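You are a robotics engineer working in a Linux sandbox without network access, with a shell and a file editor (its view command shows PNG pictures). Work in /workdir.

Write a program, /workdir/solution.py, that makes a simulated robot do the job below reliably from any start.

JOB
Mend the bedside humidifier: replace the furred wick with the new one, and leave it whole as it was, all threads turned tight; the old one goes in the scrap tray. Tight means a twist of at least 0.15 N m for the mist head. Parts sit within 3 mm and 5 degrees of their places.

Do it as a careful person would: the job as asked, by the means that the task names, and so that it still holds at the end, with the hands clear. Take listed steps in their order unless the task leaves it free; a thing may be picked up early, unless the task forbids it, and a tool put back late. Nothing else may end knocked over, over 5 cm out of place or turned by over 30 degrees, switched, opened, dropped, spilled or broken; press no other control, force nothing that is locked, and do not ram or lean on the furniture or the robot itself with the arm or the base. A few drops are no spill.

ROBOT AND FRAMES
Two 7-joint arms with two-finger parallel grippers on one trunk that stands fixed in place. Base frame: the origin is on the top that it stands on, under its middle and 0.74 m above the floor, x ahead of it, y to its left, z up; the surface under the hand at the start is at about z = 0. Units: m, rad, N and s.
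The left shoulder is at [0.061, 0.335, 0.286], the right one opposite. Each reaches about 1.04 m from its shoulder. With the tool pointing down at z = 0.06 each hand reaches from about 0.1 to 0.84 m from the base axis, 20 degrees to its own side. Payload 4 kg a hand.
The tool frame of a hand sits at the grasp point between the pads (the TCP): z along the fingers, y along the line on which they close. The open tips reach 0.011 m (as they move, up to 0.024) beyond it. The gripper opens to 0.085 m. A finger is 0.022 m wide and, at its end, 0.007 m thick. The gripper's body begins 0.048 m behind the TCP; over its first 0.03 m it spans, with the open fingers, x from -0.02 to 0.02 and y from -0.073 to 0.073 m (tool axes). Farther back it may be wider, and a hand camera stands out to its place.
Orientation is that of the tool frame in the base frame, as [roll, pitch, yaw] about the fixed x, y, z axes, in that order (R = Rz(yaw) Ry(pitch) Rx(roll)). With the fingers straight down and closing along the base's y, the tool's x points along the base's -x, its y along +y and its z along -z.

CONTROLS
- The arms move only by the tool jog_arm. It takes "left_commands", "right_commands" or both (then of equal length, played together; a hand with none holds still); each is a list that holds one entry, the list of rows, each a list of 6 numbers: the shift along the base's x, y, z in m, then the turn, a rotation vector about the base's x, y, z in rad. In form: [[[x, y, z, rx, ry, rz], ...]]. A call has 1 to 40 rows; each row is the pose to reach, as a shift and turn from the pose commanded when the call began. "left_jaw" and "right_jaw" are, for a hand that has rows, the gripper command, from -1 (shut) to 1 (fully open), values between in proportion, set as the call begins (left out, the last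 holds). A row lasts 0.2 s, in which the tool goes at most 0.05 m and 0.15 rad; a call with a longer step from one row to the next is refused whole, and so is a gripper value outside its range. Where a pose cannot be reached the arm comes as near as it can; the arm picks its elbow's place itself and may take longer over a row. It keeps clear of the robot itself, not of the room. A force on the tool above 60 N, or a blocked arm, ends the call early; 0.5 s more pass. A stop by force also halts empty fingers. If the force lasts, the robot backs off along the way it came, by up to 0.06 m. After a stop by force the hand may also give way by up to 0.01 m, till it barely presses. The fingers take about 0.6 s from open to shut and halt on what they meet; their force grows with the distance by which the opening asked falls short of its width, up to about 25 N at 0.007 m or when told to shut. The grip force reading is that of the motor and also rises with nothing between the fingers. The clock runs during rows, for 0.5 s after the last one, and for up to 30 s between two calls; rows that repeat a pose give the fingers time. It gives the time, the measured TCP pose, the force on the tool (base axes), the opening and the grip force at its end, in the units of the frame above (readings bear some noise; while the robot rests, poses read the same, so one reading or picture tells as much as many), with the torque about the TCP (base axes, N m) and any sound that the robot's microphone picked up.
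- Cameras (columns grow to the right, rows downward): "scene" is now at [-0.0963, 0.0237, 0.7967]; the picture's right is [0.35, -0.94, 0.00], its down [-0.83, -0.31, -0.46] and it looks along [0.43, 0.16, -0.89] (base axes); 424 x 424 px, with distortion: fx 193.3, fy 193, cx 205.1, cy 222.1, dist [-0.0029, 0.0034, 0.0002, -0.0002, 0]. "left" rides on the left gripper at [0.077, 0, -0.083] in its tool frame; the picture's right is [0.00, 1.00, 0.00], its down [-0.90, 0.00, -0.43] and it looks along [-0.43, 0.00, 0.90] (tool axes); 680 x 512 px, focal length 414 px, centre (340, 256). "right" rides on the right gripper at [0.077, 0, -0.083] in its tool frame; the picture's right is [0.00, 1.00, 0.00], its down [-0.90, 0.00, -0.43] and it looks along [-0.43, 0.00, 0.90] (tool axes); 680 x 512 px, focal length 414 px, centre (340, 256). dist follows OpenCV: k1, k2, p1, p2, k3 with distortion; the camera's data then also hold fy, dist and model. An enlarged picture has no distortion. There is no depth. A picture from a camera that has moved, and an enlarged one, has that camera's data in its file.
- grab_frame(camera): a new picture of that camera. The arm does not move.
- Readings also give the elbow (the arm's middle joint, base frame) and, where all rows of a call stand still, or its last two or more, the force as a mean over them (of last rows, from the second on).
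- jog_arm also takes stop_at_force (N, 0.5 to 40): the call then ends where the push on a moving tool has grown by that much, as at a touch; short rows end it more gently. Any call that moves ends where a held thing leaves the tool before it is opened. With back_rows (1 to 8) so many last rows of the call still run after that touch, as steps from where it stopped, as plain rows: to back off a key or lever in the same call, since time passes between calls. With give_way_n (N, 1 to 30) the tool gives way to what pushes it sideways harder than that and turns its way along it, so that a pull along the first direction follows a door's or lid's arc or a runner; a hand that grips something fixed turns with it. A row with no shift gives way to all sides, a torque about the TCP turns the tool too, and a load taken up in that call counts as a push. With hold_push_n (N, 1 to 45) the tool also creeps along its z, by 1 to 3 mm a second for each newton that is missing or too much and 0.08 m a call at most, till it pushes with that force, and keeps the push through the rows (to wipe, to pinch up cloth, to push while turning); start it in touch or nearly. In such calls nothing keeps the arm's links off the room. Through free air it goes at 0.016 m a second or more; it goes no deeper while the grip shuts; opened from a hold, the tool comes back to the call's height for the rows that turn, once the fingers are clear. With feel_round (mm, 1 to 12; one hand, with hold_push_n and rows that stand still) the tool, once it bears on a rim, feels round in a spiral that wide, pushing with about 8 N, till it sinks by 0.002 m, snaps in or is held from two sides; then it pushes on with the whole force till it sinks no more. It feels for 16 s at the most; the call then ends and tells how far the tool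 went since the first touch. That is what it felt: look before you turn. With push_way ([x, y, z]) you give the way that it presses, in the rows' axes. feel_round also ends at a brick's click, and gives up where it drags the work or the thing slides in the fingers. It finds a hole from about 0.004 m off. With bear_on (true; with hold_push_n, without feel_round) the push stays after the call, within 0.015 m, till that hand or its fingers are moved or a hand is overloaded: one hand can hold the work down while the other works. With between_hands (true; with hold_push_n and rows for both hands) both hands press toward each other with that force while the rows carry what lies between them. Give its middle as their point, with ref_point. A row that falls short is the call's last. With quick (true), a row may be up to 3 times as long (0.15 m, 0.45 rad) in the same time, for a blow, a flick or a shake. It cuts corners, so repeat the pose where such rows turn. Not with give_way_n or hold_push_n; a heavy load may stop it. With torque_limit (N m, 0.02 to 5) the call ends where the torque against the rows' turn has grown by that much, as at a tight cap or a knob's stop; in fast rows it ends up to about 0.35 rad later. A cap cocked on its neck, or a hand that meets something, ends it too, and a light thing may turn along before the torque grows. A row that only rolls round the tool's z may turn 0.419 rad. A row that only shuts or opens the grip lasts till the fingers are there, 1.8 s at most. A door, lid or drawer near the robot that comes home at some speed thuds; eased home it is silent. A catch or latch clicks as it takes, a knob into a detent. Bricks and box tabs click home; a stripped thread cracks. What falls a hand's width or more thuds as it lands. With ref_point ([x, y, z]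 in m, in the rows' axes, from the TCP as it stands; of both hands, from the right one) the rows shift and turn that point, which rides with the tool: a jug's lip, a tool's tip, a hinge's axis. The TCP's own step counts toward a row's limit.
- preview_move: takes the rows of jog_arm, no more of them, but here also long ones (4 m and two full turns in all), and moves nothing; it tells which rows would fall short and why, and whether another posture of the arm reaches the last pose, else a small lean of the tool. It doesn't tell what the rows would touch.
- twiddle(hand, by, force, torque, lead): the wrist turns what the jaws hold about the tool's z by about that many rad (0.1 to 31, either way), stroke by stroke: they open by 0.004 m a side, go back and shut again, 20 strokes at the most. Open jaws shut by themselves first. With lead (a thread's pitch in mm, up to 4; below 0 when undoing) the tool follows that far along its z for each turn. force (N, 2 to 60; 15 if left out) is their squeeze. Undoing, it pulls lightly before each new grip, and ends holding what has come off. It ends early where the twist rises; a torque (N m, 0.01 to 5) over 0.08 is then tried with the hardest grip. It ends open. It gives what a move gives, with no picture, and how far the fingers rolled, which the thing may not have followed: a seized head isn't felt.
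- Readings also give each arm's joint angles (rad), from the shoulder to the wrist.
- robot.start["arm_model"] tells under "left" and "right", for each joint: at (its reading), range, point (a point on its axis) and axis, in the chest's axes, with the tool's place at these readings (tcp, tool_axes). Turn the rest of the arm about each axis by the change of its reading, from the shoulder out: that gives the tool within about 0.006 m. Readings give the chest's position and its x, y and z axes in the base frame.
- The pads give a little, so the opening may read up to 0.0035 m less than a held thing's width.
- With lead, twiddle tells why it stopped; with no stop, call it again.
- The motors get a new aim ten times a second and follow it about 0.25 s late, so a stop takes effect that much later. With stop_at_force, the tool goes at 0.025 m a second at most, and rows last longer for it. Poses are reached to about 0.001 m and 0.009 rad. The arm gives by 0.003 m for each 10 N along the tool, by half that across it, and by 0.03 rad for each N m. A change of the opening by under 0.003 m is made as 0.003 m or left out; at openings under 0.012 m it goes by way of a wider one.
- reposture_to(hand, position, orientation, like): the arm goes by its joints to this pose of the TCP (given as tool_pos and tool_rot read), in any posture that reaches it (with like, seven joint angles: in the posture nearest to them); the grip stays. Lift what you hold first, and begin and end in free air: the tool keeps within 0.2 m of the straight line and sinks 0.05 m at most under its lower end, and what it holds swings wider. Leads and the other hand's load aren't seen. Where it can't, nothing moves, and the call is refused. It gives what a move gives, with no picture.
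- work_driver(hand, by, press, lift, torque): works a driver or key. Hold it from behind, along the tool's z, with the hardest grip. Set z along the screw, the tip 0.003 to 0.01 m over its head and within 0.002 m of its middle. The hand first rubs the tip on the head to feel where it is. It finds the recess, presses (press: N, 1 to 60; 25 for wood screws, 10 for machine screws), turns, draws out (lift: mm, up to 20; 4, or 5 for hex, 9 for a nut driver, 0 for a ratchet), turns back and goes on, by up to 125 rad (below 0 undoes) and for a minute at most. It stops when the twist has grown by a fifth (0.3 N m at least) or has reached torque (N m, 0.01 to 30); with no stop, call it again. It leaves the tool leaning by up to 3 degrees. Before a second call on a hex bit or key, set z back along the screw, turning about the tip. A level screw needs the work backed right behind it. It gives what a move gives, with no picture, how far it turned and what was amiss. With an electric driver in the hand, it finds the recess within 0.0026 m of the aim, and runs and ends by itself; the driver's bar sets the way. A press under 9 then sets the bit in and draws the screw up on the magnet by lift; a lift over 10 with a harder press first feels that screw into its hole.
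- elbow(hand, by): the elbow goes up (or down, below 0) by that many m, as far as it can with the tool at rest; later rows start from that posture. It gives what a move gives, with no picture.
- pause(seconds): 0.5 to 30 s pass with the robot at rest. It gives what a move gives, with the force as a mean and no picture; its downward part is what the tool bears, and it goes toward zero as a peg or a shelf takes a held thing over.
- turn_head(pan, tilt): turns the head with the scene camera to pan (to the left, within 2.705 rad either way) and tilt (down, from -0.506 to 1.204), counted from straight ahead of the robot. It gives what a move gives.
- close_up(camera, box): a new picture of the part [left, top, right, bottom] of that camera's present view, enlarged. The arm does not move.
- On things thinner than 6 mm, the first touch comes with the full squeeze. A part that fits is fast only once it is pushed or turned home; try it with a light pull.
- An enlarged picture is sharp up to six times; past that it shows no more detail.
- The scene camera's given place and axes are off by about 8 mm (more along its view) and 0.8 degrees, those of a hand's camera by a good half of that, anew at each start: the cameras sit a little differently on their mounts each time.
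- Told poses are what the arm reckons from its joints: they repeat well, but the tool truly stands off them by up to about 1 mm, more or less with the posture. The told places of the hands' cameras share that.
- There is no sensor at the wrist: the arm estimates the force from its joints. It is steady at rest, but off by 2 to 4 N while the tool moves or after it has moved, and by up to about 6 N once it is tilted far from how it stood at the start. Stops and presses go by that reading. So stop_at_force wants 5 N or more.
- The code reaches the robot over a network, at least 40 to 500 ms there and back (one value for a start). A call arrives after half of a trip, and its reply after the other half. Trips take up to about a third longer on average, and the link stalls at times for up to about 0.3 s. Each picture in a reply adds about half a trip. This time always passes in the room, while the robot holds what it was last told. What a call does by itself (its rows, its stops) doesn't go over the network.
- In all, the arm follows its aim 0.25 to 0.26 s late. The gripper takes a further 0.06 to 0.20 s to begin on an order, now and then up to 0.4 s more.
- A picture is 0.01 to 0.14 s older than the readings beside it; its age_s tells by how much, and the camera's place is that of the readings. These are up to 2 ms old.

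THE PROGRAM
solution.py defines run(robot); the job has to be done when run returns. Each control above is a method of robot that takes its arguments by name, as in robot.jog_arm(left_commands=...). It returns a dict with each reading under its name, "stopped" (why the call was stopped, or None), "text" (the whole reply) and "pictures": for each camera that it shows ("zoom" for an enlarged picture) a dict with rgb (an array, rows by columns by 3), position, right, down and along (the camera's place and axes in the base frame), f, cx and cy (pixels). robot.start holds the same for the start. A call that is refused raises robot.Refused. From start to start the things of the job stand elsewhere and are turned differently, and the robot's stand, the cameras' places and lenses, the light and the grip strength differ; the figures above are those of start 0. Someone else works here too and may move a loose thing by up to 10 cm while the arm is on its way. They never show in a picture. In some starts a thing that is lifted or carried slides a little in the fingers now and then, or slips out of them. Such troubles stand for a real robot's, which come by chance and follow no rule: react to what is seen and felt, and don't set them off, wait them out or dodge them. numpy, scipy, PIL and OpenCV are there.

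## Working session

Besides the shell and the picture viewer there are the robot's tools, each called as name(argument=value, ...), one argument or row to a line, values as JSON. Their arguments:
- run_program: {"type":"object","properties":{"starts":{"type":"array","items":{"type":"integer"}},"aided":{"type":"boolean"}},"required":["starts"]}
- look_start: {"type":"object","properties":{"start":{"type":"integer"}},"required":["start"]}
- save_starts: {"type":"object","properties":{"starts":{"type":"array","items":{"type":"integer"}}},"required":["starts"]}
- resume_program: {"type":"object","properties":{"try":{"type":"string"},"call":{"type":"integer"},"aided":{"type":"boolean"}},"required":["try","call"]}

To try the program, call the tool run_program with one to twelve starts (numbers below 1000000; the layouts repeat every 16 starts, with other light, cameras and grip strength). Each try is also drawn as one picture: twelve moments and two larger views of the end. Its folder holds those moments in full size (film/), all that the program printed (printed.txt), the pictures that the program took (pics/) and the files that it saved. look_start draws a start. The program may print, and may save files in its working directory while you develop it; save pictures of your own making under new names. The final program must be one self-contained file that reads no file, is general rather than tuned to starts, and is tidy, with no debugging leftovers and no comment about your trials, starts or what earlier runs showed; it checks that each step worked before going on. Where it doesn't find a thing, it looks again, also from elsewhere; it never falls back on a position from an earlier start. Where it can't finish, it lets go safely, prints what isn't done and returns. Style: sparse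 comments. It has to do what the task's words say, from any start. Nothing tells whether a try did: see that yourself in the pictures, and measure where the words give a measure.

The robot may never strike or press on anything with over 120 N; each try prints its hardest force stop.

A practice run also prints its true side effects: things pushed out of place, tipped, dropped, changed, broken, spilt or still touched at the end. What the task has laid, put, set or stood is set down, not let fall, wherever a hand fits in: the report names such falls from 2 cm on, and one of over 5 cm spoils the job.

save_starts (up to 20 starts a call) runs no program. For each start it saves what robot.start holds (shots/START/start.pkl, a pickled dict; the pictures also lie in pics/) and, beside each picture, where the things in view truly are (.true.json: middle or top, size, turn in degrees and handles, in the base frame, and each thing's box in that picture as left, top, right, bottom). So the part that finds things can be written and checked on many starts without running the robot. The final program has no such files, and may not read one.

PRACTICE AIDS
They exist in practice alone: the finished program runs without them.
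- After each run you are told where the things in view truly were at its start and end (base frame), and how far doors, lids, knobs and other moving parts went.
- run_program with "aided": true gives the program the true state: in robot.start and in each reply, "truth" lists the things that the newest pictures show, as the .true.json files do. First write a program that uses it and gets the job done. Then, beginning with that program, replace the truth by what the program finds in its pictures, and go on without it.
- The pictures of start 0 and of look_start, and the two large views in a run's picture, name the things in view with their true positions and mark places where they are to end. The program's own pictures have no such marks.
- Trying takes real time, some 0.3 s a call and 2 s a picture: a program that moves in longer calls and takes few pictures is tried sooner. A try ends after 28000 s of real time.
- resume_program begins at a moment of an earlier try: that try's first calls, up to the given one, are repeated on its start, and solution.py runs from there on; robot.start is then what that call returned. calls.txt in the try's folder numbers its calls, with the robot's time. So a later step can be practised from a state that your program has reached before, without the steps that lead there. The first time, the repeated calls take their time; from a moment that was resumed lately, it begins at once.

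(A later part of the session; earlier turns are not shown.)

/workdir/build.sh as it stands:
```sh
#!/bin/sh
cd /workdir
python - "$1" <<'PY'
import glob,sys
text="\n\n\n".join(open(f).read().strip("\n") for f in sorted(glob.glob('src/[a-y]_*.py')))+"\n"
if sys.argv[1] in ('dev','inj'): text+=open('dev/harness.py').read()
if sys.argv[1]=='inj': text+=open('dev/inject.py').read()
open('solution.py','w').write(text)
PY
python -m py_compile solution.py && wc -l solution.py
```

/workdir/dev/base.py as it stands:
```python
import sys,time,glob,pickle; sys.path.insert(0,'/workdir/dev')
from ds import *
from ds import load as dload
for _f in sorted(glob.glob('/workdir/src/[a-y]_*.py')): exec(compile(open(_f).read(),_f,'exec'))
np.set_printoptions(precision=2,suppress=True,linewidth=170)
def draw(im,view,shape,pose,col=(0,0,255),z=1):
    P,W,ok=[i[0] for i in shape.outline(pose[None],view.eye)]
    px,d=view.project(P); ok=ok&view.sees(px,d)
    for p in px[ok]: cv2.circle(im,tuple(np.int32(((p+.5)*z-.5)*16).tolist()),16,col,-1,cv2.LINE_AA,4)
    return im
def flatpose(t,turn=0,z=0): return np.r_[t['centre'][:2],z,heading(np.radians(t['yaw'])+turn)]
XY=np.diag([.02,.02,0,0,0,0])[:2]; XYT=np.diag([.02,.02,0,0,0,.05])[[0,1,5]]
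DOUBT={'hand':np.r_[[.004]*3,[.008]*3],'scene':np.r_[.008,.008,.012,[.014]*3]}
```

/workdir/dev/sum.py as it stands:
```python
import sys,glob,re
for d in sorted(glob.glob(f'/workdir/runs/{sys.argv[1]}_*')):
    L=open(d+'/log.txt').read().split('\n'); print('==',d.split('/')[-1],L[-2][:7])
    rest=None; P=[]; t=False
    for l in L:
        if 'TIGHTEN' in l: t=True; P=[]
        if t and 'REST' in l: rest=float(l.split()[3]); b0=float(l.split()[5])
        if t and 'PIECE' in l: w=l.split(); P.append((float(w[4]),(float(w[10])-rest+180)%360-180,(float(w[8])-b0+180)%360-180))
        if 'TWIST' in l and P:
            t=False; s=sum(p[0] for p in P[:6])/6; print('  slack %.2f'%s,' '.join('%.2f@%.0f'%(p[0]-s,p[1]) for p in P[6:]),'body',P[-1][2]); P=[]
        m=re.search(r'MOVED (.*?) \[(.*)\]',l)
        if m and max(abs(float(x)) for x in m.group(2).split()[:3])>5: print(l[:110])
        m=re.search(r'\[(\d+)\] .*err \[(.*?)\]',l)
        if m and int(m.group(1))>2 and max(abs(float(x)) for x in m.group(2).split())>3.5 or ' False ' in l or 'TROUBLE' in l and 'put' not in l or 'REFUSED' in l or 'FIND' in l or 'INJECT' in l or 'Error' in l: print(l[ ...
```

View /workdir/runs/033_start178/film.png

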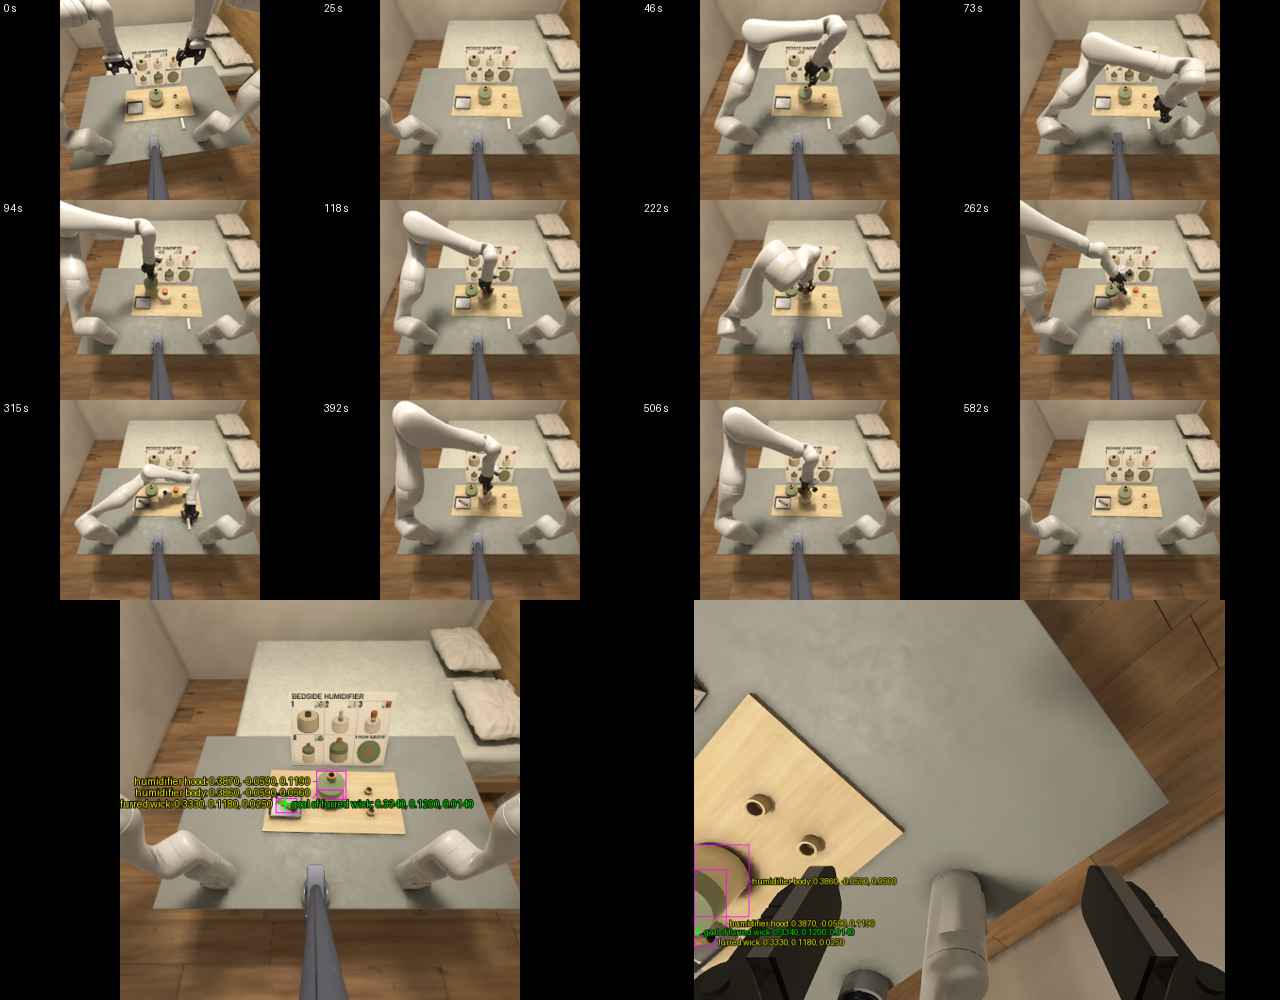

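```bash
cd /workdir; cat dev/inject.py; cat src/c_view.py src/e_search.py
```

```text
# ---- fault injection ----
_STEPS = [('hood', 'aside'), ('mist head', 'aside'), ('old wick', 'tray'), ('new wick', 'seat'), ('mist head', 'seat'), ('hood', 'seat')]
_I = {}
_ji = Job.__init__
def _jinit(s, robot):
    _ji(s, robot); g = _I['g'] = np.random.default_rng(int(robot.start['pictures']['scene']['f'] * 1e4) + _SALT)
    _I['slip'] = [_STEPS[i] for i in g.choice(6, _NSLIP, replace=False, p=[.12, .14, .24, .24, .14, .12])]
    _I['move'] = [(_STEPS[i % 6], i // 6) for i in g.choice(12, _NMOVE, replace=False)]
    _log('PLAN', _I['slip'], _I['move'])
Job.__init__ = _jinit
_ca = Job.carry
def _carry(s, name, goal):
    _I['step'] = name, goal
    try: return _ca(s, name, goal)
    finally: _I['step'] = None
Job.carry = _carry
_ap = Job.approach
def _approach(s, options, hover, look):
    key = _I.get('step'), int(bool(s.arms.load))
    if key in _I['move']:
        _I['move'].remove(key); (name, goal), held = key; sc = s.scene; g = _I['g']
        thing = {'seat': 'body', 'tray': 'tray'}.get(goal) if held else 'body' if name in sc.fitted else name
        if thing:
            for _ in range(50):
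                shift = heading(g.uniform(0, 6.3)) * g.uniform(0.03, 0.1); pose = sc.poses[thing] + np.r_[shift, 0, 0, 0]
                if sc.gaps(pose[None, :3] * [1, 1, 0] + 0.03 * UP, ('table', 'board', thing), 0.2)[0] > (0.02 if thing in STUBS else 0.06): break
            sc.poses[thing] = pose; _log('INJECT move', thing, 1000 * shift)
            if g.random() < 0.7: look = lambda: None
    return _ap(s, options, hover, look)
Job.approach = _approach
_fo = Arms.follow
def _follow(s, path, width=None, pace=1.0):
    if s.load and _I.get('step') in _I['slip']:
        _I['slip'].remove(_I['step'])
        rows = np.concatenate([between(a, b, 0.03, 0.095, ease=True)[1:] for a, b in zip([s.stance(), *path], path)])
        n = int(_I['g'].integers(1, max(len(rows) - 2, 2))); s.play(rows[:n]); _log('INJECT slip', s.load, 1000 * s.carried()[:3])
        s.call('jog_arm', **s.rows(rows[n:n + 3]), **{s.side + '_jaw': (GRIPS[s.load][0] + 0.02) / 0.0425 - 1})
        s.jaws(0)
    return _fo(s, path, width, pace)
Arms.follow = _follow
_SALT, _NSLIP, _NMOVE, _MAXT = 0, 2, 2, 6

class View:
    """One picture with its camera, its edge fields and a map of what stands in front."""

    def __init__(self, camera, picture, mount):
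        self.camera = camera
        self.told = np.array([picture["right"], picture["down"], picture["along"]]), np.array(picture["position"])
        self.f, self.middle = picture["f"], np.array([picture["cx"], picture["cy"]]) - 0.5
        self.mount(mount)
        image = cv2.GaussianBlur(np.asarray(picture["rgb"], np.float32), (0, 0), 0.9)
        self.tone = cv2.transform(np.log(image + 6), np.array([[1, -1, 0], [0, 1, -1], [0, 1, 0]], np.float32))
        self.grounds = np.tile(np.median(self.tone, axis=(0, 1)), (2, 1))
        self.robot = []
        self.cover([])
        level = cv2.GaussianBlur(image, (0, 0), 3) + 20
        mix = np.array([[0.33, 0.34, 0.33], [1.3, -1.3, 0], [0.5, 0.5, -1]], np.float32)
        self.gx, self.gy = (cv2.transform(cv2.Scharr(image, -1, dx, 1 - dx, scale=1 / 32) / level, mix) for dx in (1, 0))
        xx, yy, xy = ((a * b).sum(-1) for a, b in ((self.gx, self.gx), (self.gy, self.gy), (self.gx, self.gy)))
        self.faint = max(3 * float(np.median(np.sqrt(xx + yy))), 0.02)
        self.grain = np.dstack([xx - yy, 2 * xy]) / (xx + yy + self.faint ** 2)[..., None]
        self.fields = {}

    def mount(self, error):
        """Correct the told camera by a shift and a turn in its own axes."""
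        axes, eye = self.told
        self.eye = eye + error[:3] @ axes
        self.axes = Rotation.from_rotvec(error[3:]).as_matrix() @ axes

    def project(self, points):
        local = (points - self.eye) @ self.axes.T
        depth = np.maximum(local[..., 2], 1e-3)
        return self.middle + self.f * local[..., :2] / depth[..., None], depth

    def trace(self, points, ways):
        """Pixels, depths, unit tangents in the picture, and the tangents' foreshortened lengths in metres."""
        pixels, depth = self.project(points)
        along = self.project(points + 0.1 * ways)[0] - pixels
        length = np.linalg.norm(along, axis=-1) + 1e-9
        return pixels, depth, along / length[..., None], 10 * length * depth / self.f

    def on_level(self, pixels, z):
        rays = np.c_[(np.atleast_2d(pixels) - self.middle) / self.f, np.ones(len(np.atleast_2d(pixels)))] @ self.axes
        return self.eye + rays * ((z - self.eye[2]) / np.minimum(rays[:, 2], -1e-3))[:, None]

    def cover(self, hulls):
        """Note that these hulls and the robot hide what lies behind them."""
        self.front = np.full(self.tone.shape[:2], 9.0, np.float32)
        for pixels, depth in sorted(map(self.project, hulls + self.robot), key=lambda seen: -seen[1].mean()):
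            if depth.min() > 0.01:
                corners = cv2.convexHull(np.clip(pixels, -9999, 9999).astype(np.int32))
                cv2.fillConvexPoly(self.front, corners, float(depth.mean()))

    def sample(self, image, pixels):
        limit = np.array(image.shape[1::-1]) - 1
        index = np.clip(pixels + 0.5, 0, limit).astype(np.int32)
        return image[index[..., 1], index[..., 0]]

    def sees(self, pixels, depth):
        framed = ((pixels > 2) & (pixels < np.array(self.front.shape[::-1]) - 3)).all(-1)
        return framed & (self.sample(self.front, pixels) > depth)

    def field(self, spread):
        """Edge directions, smeared over so many pixels."""
        spread = round(max(spread, 0.5) * 2) / 2
        if spread not in self.fields:
            field = cv2.GaussianBlur(self.grain, (0, 0), spread) * np.hypot(1, spread / 1.7)
            self.fields[spread] = field / np.maximum(np.linalg.norm(field, axis=-1, keepdims=True), 1)
        return self.fields[spread]

    def likeness(self, colour):
        """How much each pixel looks like this colour (0 to 1), judged against the board's wood."""
        if colour not in self.fields:
            red, yellow, light = np.moveaxis(self.tone - self.grounds[0], -1, 0)
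            if colour == "green":
                tests = (-0.06 - red) / 0.04, (yellow + 0.13) / 0.05
            elif colour == "red":
                tests = (red - 0.28) / 0.1, (red - 0.8 * yellow) / 0.1
            else:
                tests = [(np.abs(self.tone - ground) / [0.06, 0.06, 0.15]).max(-1) - 0.5 for ground in self.grounds]
                if colour == "brown":
                    tests += (yellow - 0.05) / 0.08, (red - 0.02) / 0.06, (0.36 - red) / 0.08, (0.05 - light) / 0.2
                else:
                    tests += (0.12 - yellow) / 0.06, (red + 0.16) / 0.04, (0.12 - red) / 0.05, (light + 1.7) / 0.4
            self.fields[colour] = np.clip(np.min(tests, axis=0), 0, 1)
        return self.fields[colour]


def support(shape, poses, views, spread):
    """How well edges follow the outline at each pose (0 to 1), and the share of it that is in sight."""
    found, seen, whole = np.zeros((3, len(poses)))
    for view in views:
        field = view.field(spread * view.f / np.median(view.project(poses[:, :3])[1]))
        for i in range(0, len(poses), 1000):
            points, ways, shows = shape.outline(poses[i:i + 1000], view.eye)
            pixels, depth, way, length = view.trace(points, ways)
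            grain = view.sample(field, pixels)
            match = grain[..., 0] * (way[..., 1] ** 2 - way[..., 0] ** 2) - 2 * grain[..., 1] * way[..., 0] * way[..., 1]
            weight = length * shows * view.sees(pixels, depth)
            found[i:i + 1000] += (match * weight).sum(1)
            seen[i:i + 1000] += weight.sum(1)
            whole[i:i + 1000] += (length * shows).sum(1)
    return found / (np.maximum(seen, 0.35 * whole) + 0.015), seen / (whole + 1e-9)


def moved(pose, change):
    change = np.asarray(change)
    axis = Rotation.from_rotvec(change[..., 3:]).apply(np.array(pose[..., 3:]))
    return np.concatenate([pose[..., :3] + change[..., :3], axis], -1)


def match_edges(shape, pose, view, reach):
    """For the outline's points, the best edge within reach along their normals."""
    points, ways, shows = (item[0] for item in shape.outline(pose[None], view.eye))
    pixels, depth, way, length = view.trace(points, ways)
    keep = shows & view.sees(pixels, depth)
    if keep.sum() < 4:
        return None
    points, pixels, depth, way, length = (item[keep] for item in (points, pixels, depth, way, length))
    normal = way[:, ::-1] * [1, -1]
    span = max(reach * view.f / np.median(depth), 1.5)
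    steps = np.arange(-int(2 * span) - 1, int(2 * span) + 2) / 2
    slope = 0
    for aside in (-1.5, 0, 1.5):
        where = (pixels[:, None] + aside * way[:, None] + steps[:, None] * normal[:, None]).astype(np.float32)
        gx, gy = (cv2.remap(g, where, None, cv2.INTER_LINEAR) for g in (view.gx, view.gy))
        slope = slope + (gx * normal[:, :1, None] + gy * normal[:, 1:, None]) / 3
    slope = np.linalg.norm(slope, axis=-1)
    before, here, after = slope[:, :-2], slope[:, 1:-1], slope[:, 2:]
    merit = (here >= before) * (here > after) * here / (here + 2 * view.faint) * np.exp(-(steps[1:-1] / span) ** 2)
    best = np.arange(len(points)), merit.argmax(1)
    before, here, after = before[best], here[best], after[best]
    shift = steps[1:-1][best[1]] + np.clip(0.25 * (after - before) / np.maximum(2 * here - before - after, 1e-9), -0.3, 0.3)
    weight = (merit[best] > 0) * here ** 2 / (here ** 2 + view.faint ** 2) * np.minimum(length / 0.004, 1)
    return points - pose[:3], pixels + shift[:, None] * normal, normal, depth / view.f, np.sqrt(weight)


def adjust(things, views, reaches, mounts=None, loose=()):
    """Fit things (shape, pose, freedoms) and the mounts of the loose cameras (name: doubts) to the edges."""
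    sizes = [len(freedoms) for _, _, freedoms in things] + [6] * len(loose)

    def apply(x):
        parts = np.split(x, np.cumsum(sizes)[:-1])
        for name, part in zip(loose, parts[len(things):]):
            mounts[name] = part * loose[name]
        for view in views:
            if view.camera in loose:
                view.mount(mounts[view.camera])
        return [part @ freedoms for part, (_, _, freedoms) in zip(parts, things)]

    def misses(x):
        changes = apply(x)
        out = [x * 0.7]
        for i, view, turn, (arms, goals, normals, scale, weight) in matches:
            spin = Rotation.from_rotvec(changes[i][3:]).as_matrix() @ turn.T
            pixels = view.project(things[i][1][:3] + changes[i][:3] + arms @ spin.T)[0]
            miss = ((pixels - goals) * normals).sum(1) / np.maximum(0.3 * reach / scale, 0.5)
            out.append(weight * np.sign(miss) * np.sqrt(np.log1p(miss ** 2)))
        return np.concatenate(out)

    x = np.concatenate([np.zeros(sum(sizes[:len(things)]))] + [mounts[name] / loose[name] for name in loose])
    for reach in reaches:
        matches = [(i, view, Rotation.from_rotvec(change[3:]).as_matrix(), found)
                   for i, ((shape, pose, _), change) in enumerate(zip(things, apply(x))) for view in views
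                   for found in [match_edges(shape, moved(pose, change), view, reach)] if found]
        x = least_squares(misses, x, max_nfev=8).x
    return [moved(pose, change) for (_, pose, _), change in zip(things, apply(x))]


# Freedoms: rows of shift and turn, each as large as the doubt about it.
SLIDE = np.diag([0.02, 0.02, 0, 0, 0, 0])[:2]
SWIVEL = np.diag([0.02, 0.02, 0, 0, 0, 0.2])[[0, 1, 5]]
FREE = np.diag([0.02, 0.02, 0.005, 0.2, 0.2, 0.2])
SEATED = np.diag([0.001, 0.001, 0.004, 0, 0, 0])[:3]
FINE = (0.003, 0.002, 0.0012)
DOUBTS = {"hand": np.repeat([0.004, 0.008], 3), "scene": np.array([0.008, 0.008, 0.012, 0.014, 0.014, 0.014])}


def rate(shape, poses, views, spread):
    merit = support(shape, poses, views, spread)[0]
    if shape.colour:
        points = shape.inside(poses)
        alike, seen = 0.25, 0.5
        for view in views:
            pixels, depth = view.project(points)
            shows = view.sees(pixels, depth - 0.01)
            alike = alike + (view.sample(view.likeness(shape.colour), pixels) * shows).sum(1)
            seen = seen + shows.sum(1)
        merit = merit - 0.6 * (1 - alike / seen)
    return merit


def search(shape, guesses, views, freedoms, spread, starts=10, doubt=lambda poses: 0):
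    """Climb from the best few guesses to the pose that the pictures bear out most; gives it with its merit."""
    merit = rate(shape, guesses, views, spread) - doubt(guesses)
    poses = []
    while len(poses) < starts and np.isfinite(merit.max()):
        poses.append(guesses[merit.argmax()])
        gap = np.linalg.norm((guesses - poses[-1]) * np.repeat([1, shape.size], 3), axis=1)
        merit[gap < 3 * spread] = -np.inf
    poses = np.array(poses)
    dice = np.random.default_rng(0)
    while spread > 0.0009:
        limit = np.repeat([spread, spread / shape.size], 3)
        steps = freedoms / np.maximum(np.linalg.norm(freedoms / limit, axis=1, keepdims=True), 1)
        throws = dice.normal(size=(len(poses), 12 * len(steps), len(steps))) * 0.7
        throws[:, 0] = 0
        tries = moved(np.repeat(poses, throws.shape[1], 0), throws.reshape(-1, len(steps)) @ steps)
        merit = (rate(shape, tries, views, spread) - doubt(tries)).reshape(throws.shape[:2])
        poses = tries.reshape(*merit.shape, 6)[np.arange(len(poses)), merit.argmax(1)]
        poses = poses[np.argsort(-merit.max(1))[:max(2 * len(poses) // 3, min(len(poses), 3))]]
        spread *= 0.6
    poses = np.array([poses[0]] + [adjust([(shape, pose, freedoms)], views, FINE)[0] for pose in poses[:3]])
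    merit = rate(shape, poses, views, 0.0005) - doubt(poses)
    merit[0] -= 0.05
    return poses[merit.argmax()], float(merit.max())


def around(pose, radius, step, turns=(0.0,)):
    offsets = np.arange(-int(radius / step), int(radius / step) + 1) * step
    x, y, turn = grid(offsets, offsets, turns).T
    change = np.c_[x, y, 0 * x, 0 * x, 0 * x, turn][np.hypot(x, y) <= radius * 1.05]
    return moved(np.tile(pose, (len(change), 1)), change)


def all_axes(name):
    """The ways in which a fallen part may point."""
    tilts = {"hood": (0, 0.45, 0.9, 1.5, 2.2), "mist head": (0, 0.6, np.pi / 2, 2.5, np.pi)}.get(name, (0, 0.6, 1.2, np.pi / 2))
    return np.array([np.sin(tilt) * heading(a) + np.cos(tilt) * UP for tilt in tilts
                     for a in np.linspace(0, 2 * np.pi, 1 + int(22 * np.sin(tilt)), endpoint=False)])


def hints(view, colour, wanted, count=8):
    """Pixels where something of this colour shows, among those that the test on table points wants."""
    rows, columns = view.front.shape
    pixels = grid(np.arange(0, rows, 2), np.arange(0, columns, 2))[:, ::-1]
    points = view.on_level(pixels, 0.03)
    keep = (wanted(points) & view.sees(pixels, 8.0)).reshape(-1, (columns + 1) // 2)
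    if not keep.any():
        return []
    scale = view.f / np.median(view.project(points[keep.ravel()])[1]) / 2
    hint = view.likeness(colour)[::2, ::2]
    if colour in ("white", "brown"):
        blue = (view.tone[..., 2] - view.tone[..., 1])[::2, ::2]
        narrow, wide = (cv2.getStructuringElement(cv2.MORPH_ELLIPSE, (2 * int(r * scale) + 1,) * 2) for r in (0.006, 0.024))
        blue = cv2.morphologyEx(blue if colour == "white" else -blue, cv2.MORPH_OPEN, narrow)
        hint = hint * np.minimum(cv2.morphologyEx(blue, cv2.MORPH_TOPHAT, wide), 0.6)
    hint = cv2.GaussianBlur((hint * keep).astype(np.float32), (0, 0), (0.025 if colour == "green" else 0.006) * scale)
    found = []
    while len(found) < count and hint.max() > 0.05:
        row, column = np.unravel_index(hint.argmax(), hint.shape)
        found.append((2 * column, 2 * row))
        cv2.circle(hint, (int(column), int(row)), int((0.06 if colour == "green" else 0.035) * scale) + 1, 0, -1)
    return found
```

```bash
cd /workdir; sed -i 's/^_SALT, _NSLIP, _NMOVE, _MAXT = .*/_SALT, _NSLIP, _NMOVE, _MAXT = 7, 1, 1, 8/' dev/inject.py; ./build.sh inj; tail -1 solution.py
```

```text
1765 solution.py
_SALT, _NSLIP, _NMOVE, _MAXT = 7, 1, 1, 8
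```

run_program(
  starts=[163,165,167,169,171,172,173,210],
  aided=true,
)

```text
start 163: the program ran to its end; ended at 578 s after 215 calls; force stops 0; side effects: none; picture: runs/034_start163/film.png
truly, at the start (base frame, m): humidifier body middle [0.264, 0.084, 0.056], turned -133.0 degrees; new wick middle [0.265, -0.169, 0.053], turned -66.0 degrees; humidifier hood middle [0.264, 0.084, 0.119], turned -133.0 degrees; scrap tray inside top [0.244, 0.24, 0.014], turned -85.0 degrees; humidifier leaflet middle [0.595, -0.007, 0.133], turned -89.0 degrees; humidifier parts board middle [0.3, 0.049, 0.016], turned -85.0 degrees; scrap tray middle [0.244, 0.24, 0.023], turned -85.0 degrees
truly, at the end (base frame, m): humidifier body middle [0.265, 0.084, 0.056], turned -133.0 degrees; humidifier hood middle [0.265, 0.084, 0.119], turned -132.0 degrees; mist head middle [0.265, 0.084, 0.105], turned 24.0 degrees; furred wick middle [0.224, 0.236, 0.025], turned 18.0 degrees; scrap tray inside top [0.244, 0.24, 0.014], turned -85.0 degrees
the mist head slipped out; looking again
The wick is replaced, the mist head is tight and the hood is back on.

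start 165: the program ran to its end; ended at 540 s after 232 calls; force stops 0; side effects: none; picture: runs/034_start165/film.png
truly, at the start (base frame, m): humidifier body middle [0.271, -0.075, 0.056], turned -115.0 degrees; new wick middle [0.206, -0.204, 0.053], turned 43.0 degrees; humidifier hood middle [0.271, -0.075, 0.119], turned -115.0 degrees; scrap tray inside top [0.299, 0.159, 0.014], turned -97.0 degrees; humidifier leaflet middle [0.624, 0.029, 0.133], turned -88.0 degrees; scrap tray middle [0.299, 0.159, 0.023], turned -97.0 degrees; humidifier parts board middle [0.314, -0.039, 0.016], turned -97.0 degrees
truly, at the end (base frame, m): humidifier body middle [0.272, -0.075, 0.056], turned -115.0 degrees; humidifier hood middle [0.272, -0.075, 0.119], turned -115.0 degrees; mist head middle [0.272, -0.075, 0.105], turned -112.0 degrees; furred wick middle [0.29, 0.159, 0.025], turned -11.0 degrees; scrap tray inside top [0.299, 0.159, 0.014], turned -97.0 degrees
the mist head slipped out; looking again
the fingers missed the hood; looking again
The wick is replaced, the mist head is tight and the hood is back on.

start 167: the program ran to its end; ended at 557 s after 242 calls; force stops 0; side effects: none; picture: runs/034_start167/film.png
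truly, at the start (base frame, m): humidifier body middle [0.324, 0.031, 0.056], turned -97.0 degrees; new wick middle [0.302, -0.162, 0.053], turned -7.0 degrees; humidifier hood middle [0.324, 0.031, 0.119], turned -97.0 degrees; mist head middle [0.324, 0.031, 0.105], turned -97.0 degrees; scrap tray inside top [0.245, 0.227, 0.014], turned -80.0 degrees; humidifier leaflet middle [0.63, -0.095, 0.133], turned -89.0 degrees; humidifier parts board middle [0.317, 0.041, 0.016], turned -80.0 degrees; scrap tray middle [0.245, 0.227, 0.023], turned -80.0 degrees
truly, at the end (base frame, m): humidifier body middle [0.324, 0.031, 0.056], turned -97.0 degrees; humidifier hood middle [0.325, 0.032, 0.119], turned -97.0 degrees; mist head middle [0.324, 0.031, 0.105], turned -41.0 degrees; furred wick middle [0.235, 0.224, 0.025], turned 14.0 degrees; scrap tray inside top [0.245, 0.227, 0.014], turned -80.0 degrees
the mist head slipped out; looking again
the fingers missed the hood; looking again
The wick is replaced, the mist head is tight and the hood is back on.

start 169: the program ran to its end; ended at 589 s after 222 calls; force stops 0; side effects: none; picture: runs/034_start169/film.png
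truly, at the start (base frame, m): humidifier body middle [0.386, -0.011, 0.056], turned -46.0 degrees; new wick middle [0.235, -0.166, 0.053], turned 150.0 degrees; humidifier hood middle [0.386, -0.011, 0.119], turned -46.0 degrees; mist head middle [0.386, -0.011, 0.105], turned -46.0 degrees; scrap tray inside top [0.302, 0.159, 0.014], turned -91.0 degrees; scrap tray middle [0.302, 0.159, 0.023], turned -91.0 degrees; humidifier parts board middle [0.338, -0.036, 0.016], turned -91.0 degrees; humidifier leaflet middle [0.636, -0.092, 0.133], turned -90.0 degrees
truly, at the end (base frame, m): humidifier body middle [0.386, -0.011, 0.056], turned -46.0 degrees; humidifier hood middle [0.387, -0.012, 0.119], turned -50.0 degrees; mist head middle [0.386, -0.011, 0.105], turned 151.0 degrees; furred wick middle [0.303, 0.156, 0.025], turned -141.0 degrees; scrap tray inside top [0.302, 0.159, 0.014], turned -91.0 degrees
the old wick slipped out; looking again
The wick is replaced, the mist head is tight and the hood is back on.

start 171: the program ran to its end; ended at 628 s after 233 calls; force stops 0; side effects: none; picture: runs/034_start171/film.png
truly, at the start (base frame, m): humidifier body middle [0.246, -0.086, 0.056], turned -63.0 degrees; new wick middle [0.261, 0.06, 0.053], turned -172.0 degrees; humidifier hood middle [0.246, -0.086, 0.119], turned -63.0 degrees; scrap tray inside top [0.233, 0.16, 0.014], turned -88.0 degrees; humidifier leaflet middle [0.585, -0.191, 0.133], turned -90.0 degrees; scrap tray middle [0.233, 0.16, 0.023], turned -88.0 degrees; humidifier parts board middle [0.278, -0.034, 0.016], turned -88.0 degrees
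truly, at the end (base frame, m): humidifier body middle [0.243, -0.087, 0.056], turned -63.0 degrees; humidifier hood middle [0.244, -0.087, 0.119], turned -59.0 degrees; mist head middle [0.243, -0.087, 0.105], turned -12.0 degrees; furred wick middle [0.219, 0.171, 0.025], turned 32.0 degrees; scrap tray inside top [0.233, 0.16, 0.014], turned -88.0 degrees
the mist head slipped out; looking again
the fingers missed the old wick; looking again
The wick is replaced, the mist head is tight and the hood is back on.

start 172: the program ran to its end; ended at 561 s after 241 calls; force stops 0; side effects: none; picture: runs/034_start172/film.png
truly, at the start (base frame, m): humidifier body middle [0.277, 0.015, 0.056], turned -137.0 degrees; new wick middle [0.286, -0.094, 0.053], turned -15.0 degrees; humidifier hood middle [0.277, 0.015, 0.119], turned -137.0 degrees; scrap tray inside top [0.239, 0.172, 0.014], turned -90.0 degrees; humidifier leaflet middle [0.585, -0.033, 0.133], turned -83.0 degrees; scrap tray middle [0.239, 0.172, 0.023], turned -90.0 degrees; humidifier parts board middle [0.281, -0.023, 0.016], turned -90.0 degrees
truly, at the end (base frame, m): humidifier body middle [0.278, 0.016, 0.056], turned -139.0 degrees; humidifier hood middle [0.278, 0.015, 0.119], turned -152.0 degrees; mist head middle [0.278, 0.016, 0.105], turned 29.0 degrees; furred wick middle [0.222, 0.178, 0.025], turned 32.0 degrees; scrap tray inside top [0.24, 0.172, 0.014], turned -90.0 degrees
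the hood slipped out; looking again
the fingers missed the mist head; looking again
The wick is replaced, the mist head is tight and the hood is back on.

start 173: the program ran to its end; ended at 572 s after 213 calls; force stops 0; side effects: hm furred was dropped, not set down; picture: runs/034_start173/film.png
truly, at the start (base frame, m): humidifier body middle [0.266, -0.041, 0.056], turned -102.0 degrees; new wick middle [0.236, -0.237, 0.053], turned 21.0 degrees; humidifier hood middle [0.266, -0.041, 0.119], turned -102.0 degrees; scrap tray inside top [0.266, 0.186, 0.014], turned -95.0 degrees; humidifier leaflet middle [0.601, -0.18, 0.133], turned -91.0 degrees; humidifier parts board middle [0.29, -0.012, 0.016], turned -95.0 degrees; scrap tray middle [0.266, 0.186, 0.023], turned -95.0 degrees
truly, at the end (base frame, m): humidifier body middle [0.266, -0.04, 0.056], turned -102.0 degrees; humidifier hood middle [0.267, -0.041, 0.119], turned -106.0 degrees; mist head middle [0.266, -0.04, 0.105], turned 99.0 degrees; furred wick middle [0.255, 0.19, 0.025], turned -49.0 degrees; scrap tray inside top [0.266, 0.186, 0.014], turned -95.0 degrees
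the old wick slipped out; looking again
The wick is replaced, the mist head is tight and the hood is back on.

start 210: the program ran to its end; ended at 580 s after 239 calls; force stops 0; side effects: hm furred was dropped, not set down; picture: runs/034_start210/film.png
truly, at the start (base frame, m): humidifier body middle [0.385, -0.058, 0.056], turned -70.0 degrees; new wick middle [0.159, -0.233, 0.011], turned 88.0 degrees; humidifier hood middle [0.385, -0.058, 0.119], turned -70.0 degrees; scrap tray inside top [0.334, 0.12, 0.014], turned -91.0 degrees; scrap tray middle [0.334, 0.12, 0.023], turned -91.0 degrees; humidifier leaflet middle [0.651, -0.106, 0.133], turned -90.0 degrees; humidifier parts board middle [0.369, -0.076, 0.016], turned -91.0 degrees
truly, at the end (base frame, m): humidifier body middle [0.386, -0.058, 0.056], turned -71.0 degrees; humidifier hood middle [0.387, -0.059, 0.119], turned -70.0 degrees; mist head middle [0.386, -0.058, 0.105], turned 123.0 degrees; furred wick middle [0.333, 0.118, 0.025], turned -15.0 degrees; scrap tray inside top [0.334, 0.12, 0.014], turned -92.0 degrees
the old wick slipped out; looking again
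The wick is replaced, the mist head is tight and the hood is back on.
```

```bash
cd /workdir; python dev/sum.py 034 | cut -c1-170; ls runs/034_start173; for r in 173 210 169; do grep -A12 "INJECT slip" runs/034_start$r/log.txt | cut -c1-170; echo; done; grep -l "old wick slipped" runs/*/printed.txt | while read f; do d=$(dirname $f); echo $d $(grep -c INJECT $d/log.txt 2>/dev/null); done
```

```text
== 034_start163  576.9 
 339.4 INJECT slip mist head [362.9 137.7 148.8]
 342.8 TROUBLE carry the mist head slipped out
 354.6 FIND mist head right
  slack -0.05 0.22@5 0.01@5 0.43@9 0.44@13 -0.17@14 body -1.0
== 034_start165  539.6 
 189.0 INJECT slip mist head [275.5 -76.2 147.9]
 191.7 TROUBLE carry the mist head slipped out
 206.6  [10] sight old wick () ['wide'] False [0.66, 0.41, 0.3] [271.8 -74.9  75. ] fitted 1.2s
 206.6 FIND mist head left
  slack 0.00 0.45@10 0.21@12 0.37@12 0.40@13 body 0.0
 479.6 INJECT move hood [ 7.9 84.7  0. ]
 492.0 TROUBLE carry the fingers missed the hood
== 034_start167  557.1 
 190.2 INJECT slip mist head [320.7  33.4 147.6]
 193.0 TROUBLE carry the mist head slipped out
 211.9  [10] sight old wick () ['wide'] False [0.73, 0.4, 0.29] [324.4  31.3  75. ] fitted 1.1s
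 211.9 FIND mist head right
 211.9  [12] sight mist head () ['wide'] False [0.07, 0.05] None  0.6s
 211.9  [13] sight mist head () ['wide'] False [0.08] None  0.4s
 218.0  [14] sight mist head () ['wide'] False [-0.22] None  0.6s
 221.9  [15] sight mist head () ['wide'] False [-0.25] None  0.6s
  slack 0.02 0.38@8 0.28@9 0.46@10 -0.16@9 body -1.0
 495.6 INJECT move hood [ 7.9 84.7  0. ]
 507.3 TROUBLE carry the fingers missed the hood
== 034_start169  588.2 
 260.6 INJECT slip old wick [318.8  98.5 175. ]
 263.9 TROUBLE carry the old wick slipped out
 277.5 FIND old wick left
 277.5  [14] sight old wick () ['wide'] True [0.73, 0.57, 0.57] err [  8.3   1.3 -12. ] tilt 90/72  1.0s
 355.0 INJECT move body [62.4 77.4  0. ]
  slack -0.04 0.39@8 0.47@9 0.24@9 0.17@10 body 0.0
== 034_start171  627.3 
 211.6 INJECT slip mist head [246.6 -85.9 147.9]
 215.0 TROUBLE carry the mist head slipped out
 238.9  [10] sight old wick () ['wide'] False [0.63, 0.37, 0.23] [247.9 -85.9  75. ] fitted 1.3s
 238.9 FIND mist head right
 238.9  [12] sight mist head () ['wide'] False [0.1, 0.07, -0.01] None  0.7s
 238.9  [13] sight mist head () ['wide'] False [0.01, -0.09] None  0.5s
 247.3  [14] sight mist head () ['wide'] False [0.34, -0.03] None  0.6s
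 288.6 INJECT move body [-57.8  13.    0. ]
 311.4 TROUBLE carry the fingers missed the old wick
  slack 0.05 0.18@6 0.28@8 0.50@12 0.30@12 body 0.0
== 034_start172  561.0 
  65.9 INJECT slip hood [277.6  14.5 181. ]
  69.1 TROUBLE carry the hood slipped out
  77.8  [6] track body () [] False [0.46, 0.37] err [ 0.4 -0.3]  0.2s
  77.8  [7] track body () ['wide'] False [0.46, 0.37] err [ 0.4 -0.3]  0.3s
  77.8  [8] sight mist head () ['wide'] False [-0.14, -0.3, -0.45] err [ 0.4 -0.3  0. ] tilt 0/0 fitted 0.7s
  77.8  [9] track body () [] False [0.46, 0.37] err [ 0.4 -0.3]  0.1s
  77.8 FIND hood right
  77.8  [10] sight hood () ['wide'] False [0.31, 0.29, 0.25] None  1.6s
  77.8  [11] sight hood () ['wide'] False [0.34, 0.24, 0.24] None  1.8s
  86.5  [12] sight hood () ['wide'] False [-0.17] None  0.6s
  90.7  [13] sight hood () ['wide'] False [0.36, 0.23, 0.1] None  1.1s
 339.9 INJECT move mist head [42.9 88.2  0. ]
 353.8 TROUBLE carry the fingers missed the mist head
  slack 0.06 0.15@8 0.44@14 0.41@15 0.18@16 body -2.0
== 034_start173  571.0 
 267.0 INJECT slip old wick [238.2 125.3 183.6]
 270.5 TROUBLE carry the old wick slipped out
 279.9 FIND old wick left
 332.2 INJECT move body [ 5.2 29.8  0. ]
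  slack 0.10 0.28@7 0.49@12 0.40@12 0.27@12 body 0.0
== 034_start210  579.3 
 244.4 INJECT slip old wick [340.6  94.9 180.2]
 247.4 TROUBLE carry the old wick slipped out
 262.0 FIND old wick left
 262.0  [14] sight old wick () ['wide'] True [0.8, 0.68, 0.66] err [  4.4  -1.3 -11. ] tilt 90/74  1.2s
  slack -0.04 0.29@7 0.32@8 0.51@8 0.33@9 body -1.0
calls.txt
film
film.png
log.txt
pics
printed.txt
snap.pkl
solution.py
 267.0 INJECT slip old wick [238.2 125.3 183.6]
 268.6   #85 jog_ l 3 {left_jaw: -0.01} [272.3 196.9 221.2] F [ 0.4 -0.4  3.1] Tz -0.17 w 0.0424 g 0.0   
 270.5   #86 jog_ l 5 {left_jaw: -1.0} [272.5 196.9 221.2] F [-0.3 -0.2  4.2] Tz -0.17 w 0.0 g 15.0   
 270.5 TROUBLE put the old wick slipped out
 270.5 TROUBLE carry the old wick slipped out
 270.5 BACK_OFF left
 270.5 SURVEY left
 276.1   #88 jog_ l 21 {left_jaw: 1.0} [299.7 560.4 399.8] F [-2.7  0.8 -0.8] Tz 0.1 w 0.0853 g 0.0   
 279.9   #89 repo l 0 {} [299.5 560.5 400. ] F [-1.  -1.2 -1.2] Tz 0.11 w 0.0853 g 0.0   
 279.9  [13] track body () [] True [0.78] err [ 0.9 -0.4]  0.0s
 279.9 FIND old wick left
 279.9  [15] track body () [] True [0.77] err [ 0.9 -0.4]  0.0s
 279.9  [14] sight old wick () ['wide'] True [0.78, 0.78, 0.77] err [-1.3 -0.2  0. ] tilt 90/90  1.1s

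 244.4 INJECT slip old wick [340.6  94.9 180.2]
 245.7   #85 jog_ l 3 {left_jaw: -0.01} [306.6  74.6 213.7] F [ 0.  -0.5 -0.9] Tz 0.11 w 0.0417 g 0.0   
 247.4   #86 jog_ l 5 {left_jaw: -1.0} [306.6  74.4 212.8] F [-0.6 -0.9 -1.8] Tz 0.11 w 0.0 g 19.8   
 247.4 TROUBLE put the old wick slipped out
 247.4 TROUBLE carry the old wick slipped out
 247.4 BACK_OFF left
 247.4 SURVEY left
 251.0   #88 jog_ l 14 {left_jaw: 1.0} [305.9 119.1 399.8] F [-1.6 -0.4 -0.7] Tz -0.02 w 0.0852 g 0.1   
 255.2   #89 jog_ l 14 {left_jaw: 1.0} [302.7 405.5 400.1] F [-0.1 -0.6 -0.2] Tz -0.01 w 0.0852 g 0.1   
 258.5   #90 jog_ l 13 {left_jaw: 1.0} [299.4 560.2 400.6] F [-0.6  1.2  0.4] Tz -0.03 w 0.0852 g 0.1   
 262.0   #91 repo l 0 {} [300.4 560.3 399.7] F [-0.4  0.4  0.9] Tz -0.04 w 0.0852 g 0.1   
 262.0  [13] track body () [] True [0.8] err [-0.5  0.8]  0.0s
 262.0 FIND old wick left

 260.6 INJECT slip old wick [318.8  98.5 175. ]
 262.1   #85 jog_ l 3 {left_jaw: -0.01} [352.5 135.1 212.1] F [-1.8  2.8  0.3] Tz 0.27 w 0.0424 g 0.1   
 263.9   #86 jog_ l 5 {left_jaw: -1.0} [352.4 135.  211.8] F [-1.7  2.7  0.5] Tz 0.25 w 0.0 g 21.4   
 263.9 TROUBLE put the old wick slipped out
 263.9 TROUBLE carry the old wick slipped out
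 263.9 BACK_OFF left
 263.9 SURVEY left
 263.9   preview left hand would fall short: row 2, 3 (row 2: joint 6 at its end (1 is at the shoulder); short by 0.032 m and 0.0 rad; another posture of the arm reaches 
 273.0   #89 jog_ l 37 {left_jaw: 1.0} [299.2 560.2 400.6] F [ 0.9 -0.6  0.8] Tz 0.0 w 0.0848 g 0.0   
 277.5   #90 repo l 0 {} [299.7 560.1 400.2] F [0.2 1.5 1.2] Tz -0.05 w 0.0848 g 0.0   
 277.5  [13] track body () [] True [0.72] err [-0.5 -0.3]  0.0s
 277.5 FIND old wick left
 277.5  [15] track body () [] True [0.73] err [-0.5 -0.3]  0.0s

runs/018_start16 3
runs/018_start25 2
runs/018_start26 2
runs/020_start16 2
runs/020_start25 4
runs/020_start26 3
runs/023_start16 3
runs/023_start19 4
runs/030_start29 4
runs/030_start31 4
runs/034_start169 2
runs/034_start173 2
runs/034_start210 1
```

```bash
cd /workdir; for r in 210 169; do grep -A8 "\[14\] sight" runs/034_start$r/log.txt | cut -c1-150; grep "MOVED furred" runs/034_start$r/log.txt; echo; done; for d in runs/*/; do if ! grep -q INJECT $d/log.txt 2>/dev/null; then grep -h "slipped\|missed\|in the way\|not where\|not stay\|rest where" $d/printed.txt 2>/dev/null; fi; done | sort | uniq -c | sort -rn; cd dev; python snap.py 034_start210:14 034_start169:14
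```

```text
 262.0  [14] sight old wick () ['wide'] True [0.8, 0.68, 0.66] err [  4.4  -1.3 -11. ] tilt 90/74  1.2s
 262.0 INSPECT old wick left
 269.7   #96 jog_ l 25 {left_jaw: 1.0} [309.1  90.4 220.2] F [ 0.7 -1.3  0.3] Tz 0.03 w 0.0852 g 0.0   
 269.7  [16] sight old wick () [] True [0.74, 0.57, 0.57] err [-0.4 -0.3 -0.3] tilt 74/74  0.5s
 273.4   #99 paus r 0 {seconds: 2} [ 300.4 -560.   399.7] F [-0.6 -0.9  0.1] Tz 0.08 w 0.0852 g 0.1   
 275.2   #102 jog_ l 4 {left_jaw: 1.0} [304.3  91.9 220.3] F [ 0.  -0.6  1.1] Tz 0.0 w 0.0852 g 0.0   
 275.2  [17] sight old wick () [] True [0.73, 0.71, 0.58] err [-0.1  0.2 -0.4] tilt 74/74  0.5s
 275.2 CARRY old wick tray left
 275.2  grasps old wick tray left 6 1.54 az/pitch [-119.8    0. ] held [-27.    0.   26.5] 1.6s

 277.5  [14] sight old wick () ['wide'] True [0.73, 0.57, 0.57] err [  8.3   1.3 -12. ] tilt 90/72  1.0s
 277.5 INSPECT old wick left
 286.3   #95 jog_ l 25 {left_jaw: 1.0} [334.3 116.2 219.5] F [-1.6  1.4  1.6] Tz 0.09 w 0.0848 g 0.2   
 286.3  [16] sight old wick () [] True [0.7, 0.68, 0.68] err [ 0.2 -0.9  0.9] tilt 83/72  0.6s
 290.9   #98 paus r 0 {seconds: 2} [ 300.2 -559.8  400. ] F [1.4 0.8 2.2] Tz 0.05 w 0.0852 g 0.0   
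 293.3   #101 jog_ l 4 {left_jaw: 1.0} [326.4 114.3 219.7] F [ 1.  -0.3  0.6] Tz 0.07 w 0.0848 g 0.0   
 293.3  [17] sight old wick () [] True [0.71, 0.7, 0.69] err [ 0.5 -0.9  0.8] tilt 84/72  0.5s
 293.3 CARRY old wick tray left
 293.3  grasps old wick tray left 9 2.04 az/pitch [10.  0.] held [-41.4  -0.   23.1] 2.6s

      6 the hood slipped out; looking again
      5 the fingers missed the mist head; looking again
      4 the old wick is not where it was; looking again
      3 the mist head slipped out; looking again
      2 something is in the way to the mist head; looking again
      1 the old wick did not stay where it was put; looking again
      1 the new wick is not where it seemed to be; looking again
      1 the new wick did not stay where it was put; looking again
      1 the fingers missed the new wick; looking again
034_start210[14] sight old wick () ['wide'] True [0.8, 0.68, 0.66, 0.17, 0.15] err [  4.4  -1.3 -11. ] tilt 90/74  1.2s
034_start169[14] sight old wick () ['wide'] True [0.73, 0.57, 0.57, 0.44, 0.43] err [  8.3   1.3 -12. ] tilt 90/72  1.0s
```

```bash
cd /workdir; for r in 210 169; do grep -A24 "\[17\] sight" runs/034_start$r/log.txt | cut -c1-170; echo; done
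```

```text
 275.2  [17] sight old wick () [] True [0.73, 0.71, 0.58] err [-0.1  0.2 -0.4] tilt 74/74  0.5s
 275.2 CARRY old wick tray left
 275.2  grasps old wick tray left 6 1.54 az/pitch [-119.8    0. ] held [-27.    0.   26.5] 1.6s
 275.2  grasps old wick tray left 6 1.54 az/pitch [-119.8    0. ] held [-27.    0.   26.5] 1.9s
 284.5   #106 jog_ l 19 {left_jaw: 1.0} [291.6  68.5 134.6] F [ 0.6  0.2 -0.5] Tz 0.01 w 0.0852 g 0.0   
 284.5  [18] sight old wick () [] True [0.71, 0.71, 0.71] err [ 0.3  0.8 -0.9] tilt 74/74  0.5s
 284.5  grasps old wick tray left 6 1.43 az/pitch [-120.    0.] held [-27.   -0.   26.7] 1.7s
 289.4   #111 jog_ l 5 {left_jaw: -0.06} [291.7  68.6 134.7] F [ 0.6  0.  -0.6] Tz -0.01 w 0.0405 g 0.1   
 294.5   #112 jog_ l 22 {stop_at_force: 9} [291.6  69.4  61.7] F [ 1.1 -0.8 -0.9] Tz -0.01 w 0.0405 g 0.0   
 296.2   #113 jog_ l 5 {left_jaw: -1.0} [291.6  69.4  61.8] F [ 1.1 -0.9 -0.8] Tz 0.0 w 0.0216 g 26.9   
 296.2 PUT tray left
 296.2  placings 24 0.56 [324.6  89.4  48.3] az/pitch [-105.2   12.2] 0.2s
 299.0   #115 jog_ l 9 {} [324.9  88.7 144. ] F [-1.   0.3 -0.8] Tz -0.19 w 0.0216 g 26.9   
 299.0  [19] in_hand old wick () [] None [0.83] err [1.  0.9 0.1] tilt 86/86  0.2s
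 299.0  [20] track tray () [] True [0.93] err [-0.5  0.5]  0.1s
 299.0  placings 24 0.46 [324.5  89.3  48. ] az/pitch [-105.4   11.9] 0.3s
 306.7   #120 jog_ l 27 {stop_at_force: 7} [323.6  89.1  43.1] F [-2.4 -0.7  5.2] Tz 0.01 w 0.0216 g 26.6   
 308.8   #121 jog_ l 5 {left_jaw: -0.06} [324.6  90.3  41.2] F [-1.5  0.8 -0.2] Tz -0.04 w 0.0405 g 0.1   
 310.8   #122 jog_ l 7 {} [324.   89.7 135.6] F [-0.8 -0.3 -1.1] Tz -0.01 w 0.0405 g 0.0   
 310.8  [21] sight old wick () [] True [0.8, 0.8, 0.8] err [ 0.2 -0.2  0. ] tilt 90/90  0.7s
 310.8 CARRY new wick aside left
 310.8  grasps new wick aside left 9 5.00 az/pitch [-181.6  -52.1] held [-1.7 -0.  20.4] 2.8s
 310.8  grasps new wick aside left 9 5.00 az/pitch [-181.6  -52.1] held [-1.7 -0.  20.4] 2.9s
 323.0   #126 jog_ l 22 {left_jaw: 1.0} [ 173.4 -232.6  134.8] F [0.2 0.4 0.9] Tz 0.05 w 0.0848 g 0.1   
 323.0  [22] sight new wick () [] True [0.8, 0.8, 0.8] err [-1.3 -0.2  0. ] tilt 90/90  0.4s

 293.3  [17] sight old wick () [] True [0.71, 0.7, 0.69] err [ 0.5 -0.9  0.8] tilt 84/72  0.5s
 293.3 CARRY old wick tray left
 293.3  grasps old wick tray left 9 2.04 az/pitch [10.  0.] held [-41.4  -0.   23.1] 2.6s
 293.3  grasps old wick tray left 9 2.04 az/pitch [10.  0.] held [-41.4  -0.   23.1] 2.7s
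 304.7   #105 jog_ l 15 {left_jaw: 1.0} [366.8 121.3 135.4] F [ 0.5 -0.5  0.7] Tz 0.12 w 0.0848 g 0.1   
 304.7  [18] sight old wick () [] True [0.73, 0.67, 0.61] err [-0.8 -1.2 -0.5] tilt 72/72  0.5s
 304.7  grasps old wick tray left 6 1.39 az/pitch [9.2 0. ] held [-41.2   0.   32.4] 1.6s
 310.8   #110 jog_ l 5 {left_jaw: -0.06} [367.  121.3 135.5] F [ 0.6 -0.4  0.8] Tz 0.12 w 0.0404 g 0.0   
 315.7   #111 jog_ l 20 {stop_at_force: 9} [366.4 120.   68.8] F [-0.3  0.7  0.3] Tz 0.03 w 0.0404 g 0.1   
 317.6   #112 jog_ l 5 {left_jaw: -1.0} [366.4 120.   69. ] F [-0.3  0.5  0.6] Tz 0.04 w 0.022 g 26.2   
 317.6 PUT tray left
 317.6  placings 24 0.94 [325.8 124.   66.2] az/pitch [-50.9   2.7] 0.2s
 322.6   #114 jog_ l 18 {} [325.9 124.1 161.9] F [0.3 0.1 0.6] Tz 0.08 w 0.022 g 25.4   
 322.6  [19] in_hand old wick () [] None [0.85] err [-1.2  0.6 -1. ] tilt 74/75  0.2s
 322.6  [20] track tray () [] True [0.86] err [-0.8 -1.7]  0.1s
 322.6  placings 24 0.69 [328.4 123.8  66.7] az/pitch [-50.9   2.6] 0.2s
 331.6   #119 jog_ l 27 {stop_at_force: 7} [327.7 123.5  60.4] F [ 0.1 -0.7  1.7] Tz 0.18 w 0.0216 g 25.6   
 333.5   #120 jog_ l 5 {left_jaw: -0.06} [327.5 123.7  59.5] F [0.2 0.3 0.3] Tz 0.14 w 0.0408 g 0.1   
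 335.6   #121 jog_ l 6 {} [327.9 124.  135.2] F [-0.3 -0.3  1. ] Tz -0.22 w 0.0408 g 0.2   
 335.6  [21] sight old wick () [] True [0.81, 0.81, 0.69] err [ 0.1 -1.   0. ] tilt 90/90  0.6s
 335.6 CARRY new wick seat left
 335.6  grasps new wick seat left 6 0.94 az/pitch [-50.9   0. ] held [ 0.   0.  53.3] 0.9s
 335.6  grasps new wick seat left 6 0.94 az/pitch [-50.9   0. ] held [ 0.   0.  53.3] 0.9s
 343.1   #125 jog_ l 14 {left_jaw: 1.0} [ 235.9 -168.2  155.8] F [-0.9  0.4  2. ] Tz 0.09 w 0.0852 g 0.0   
 343.1  [22] sight new wick () [] True [0.57] err [ 0.5 -2.2  0. ] tilt 0/0  0.2s
```

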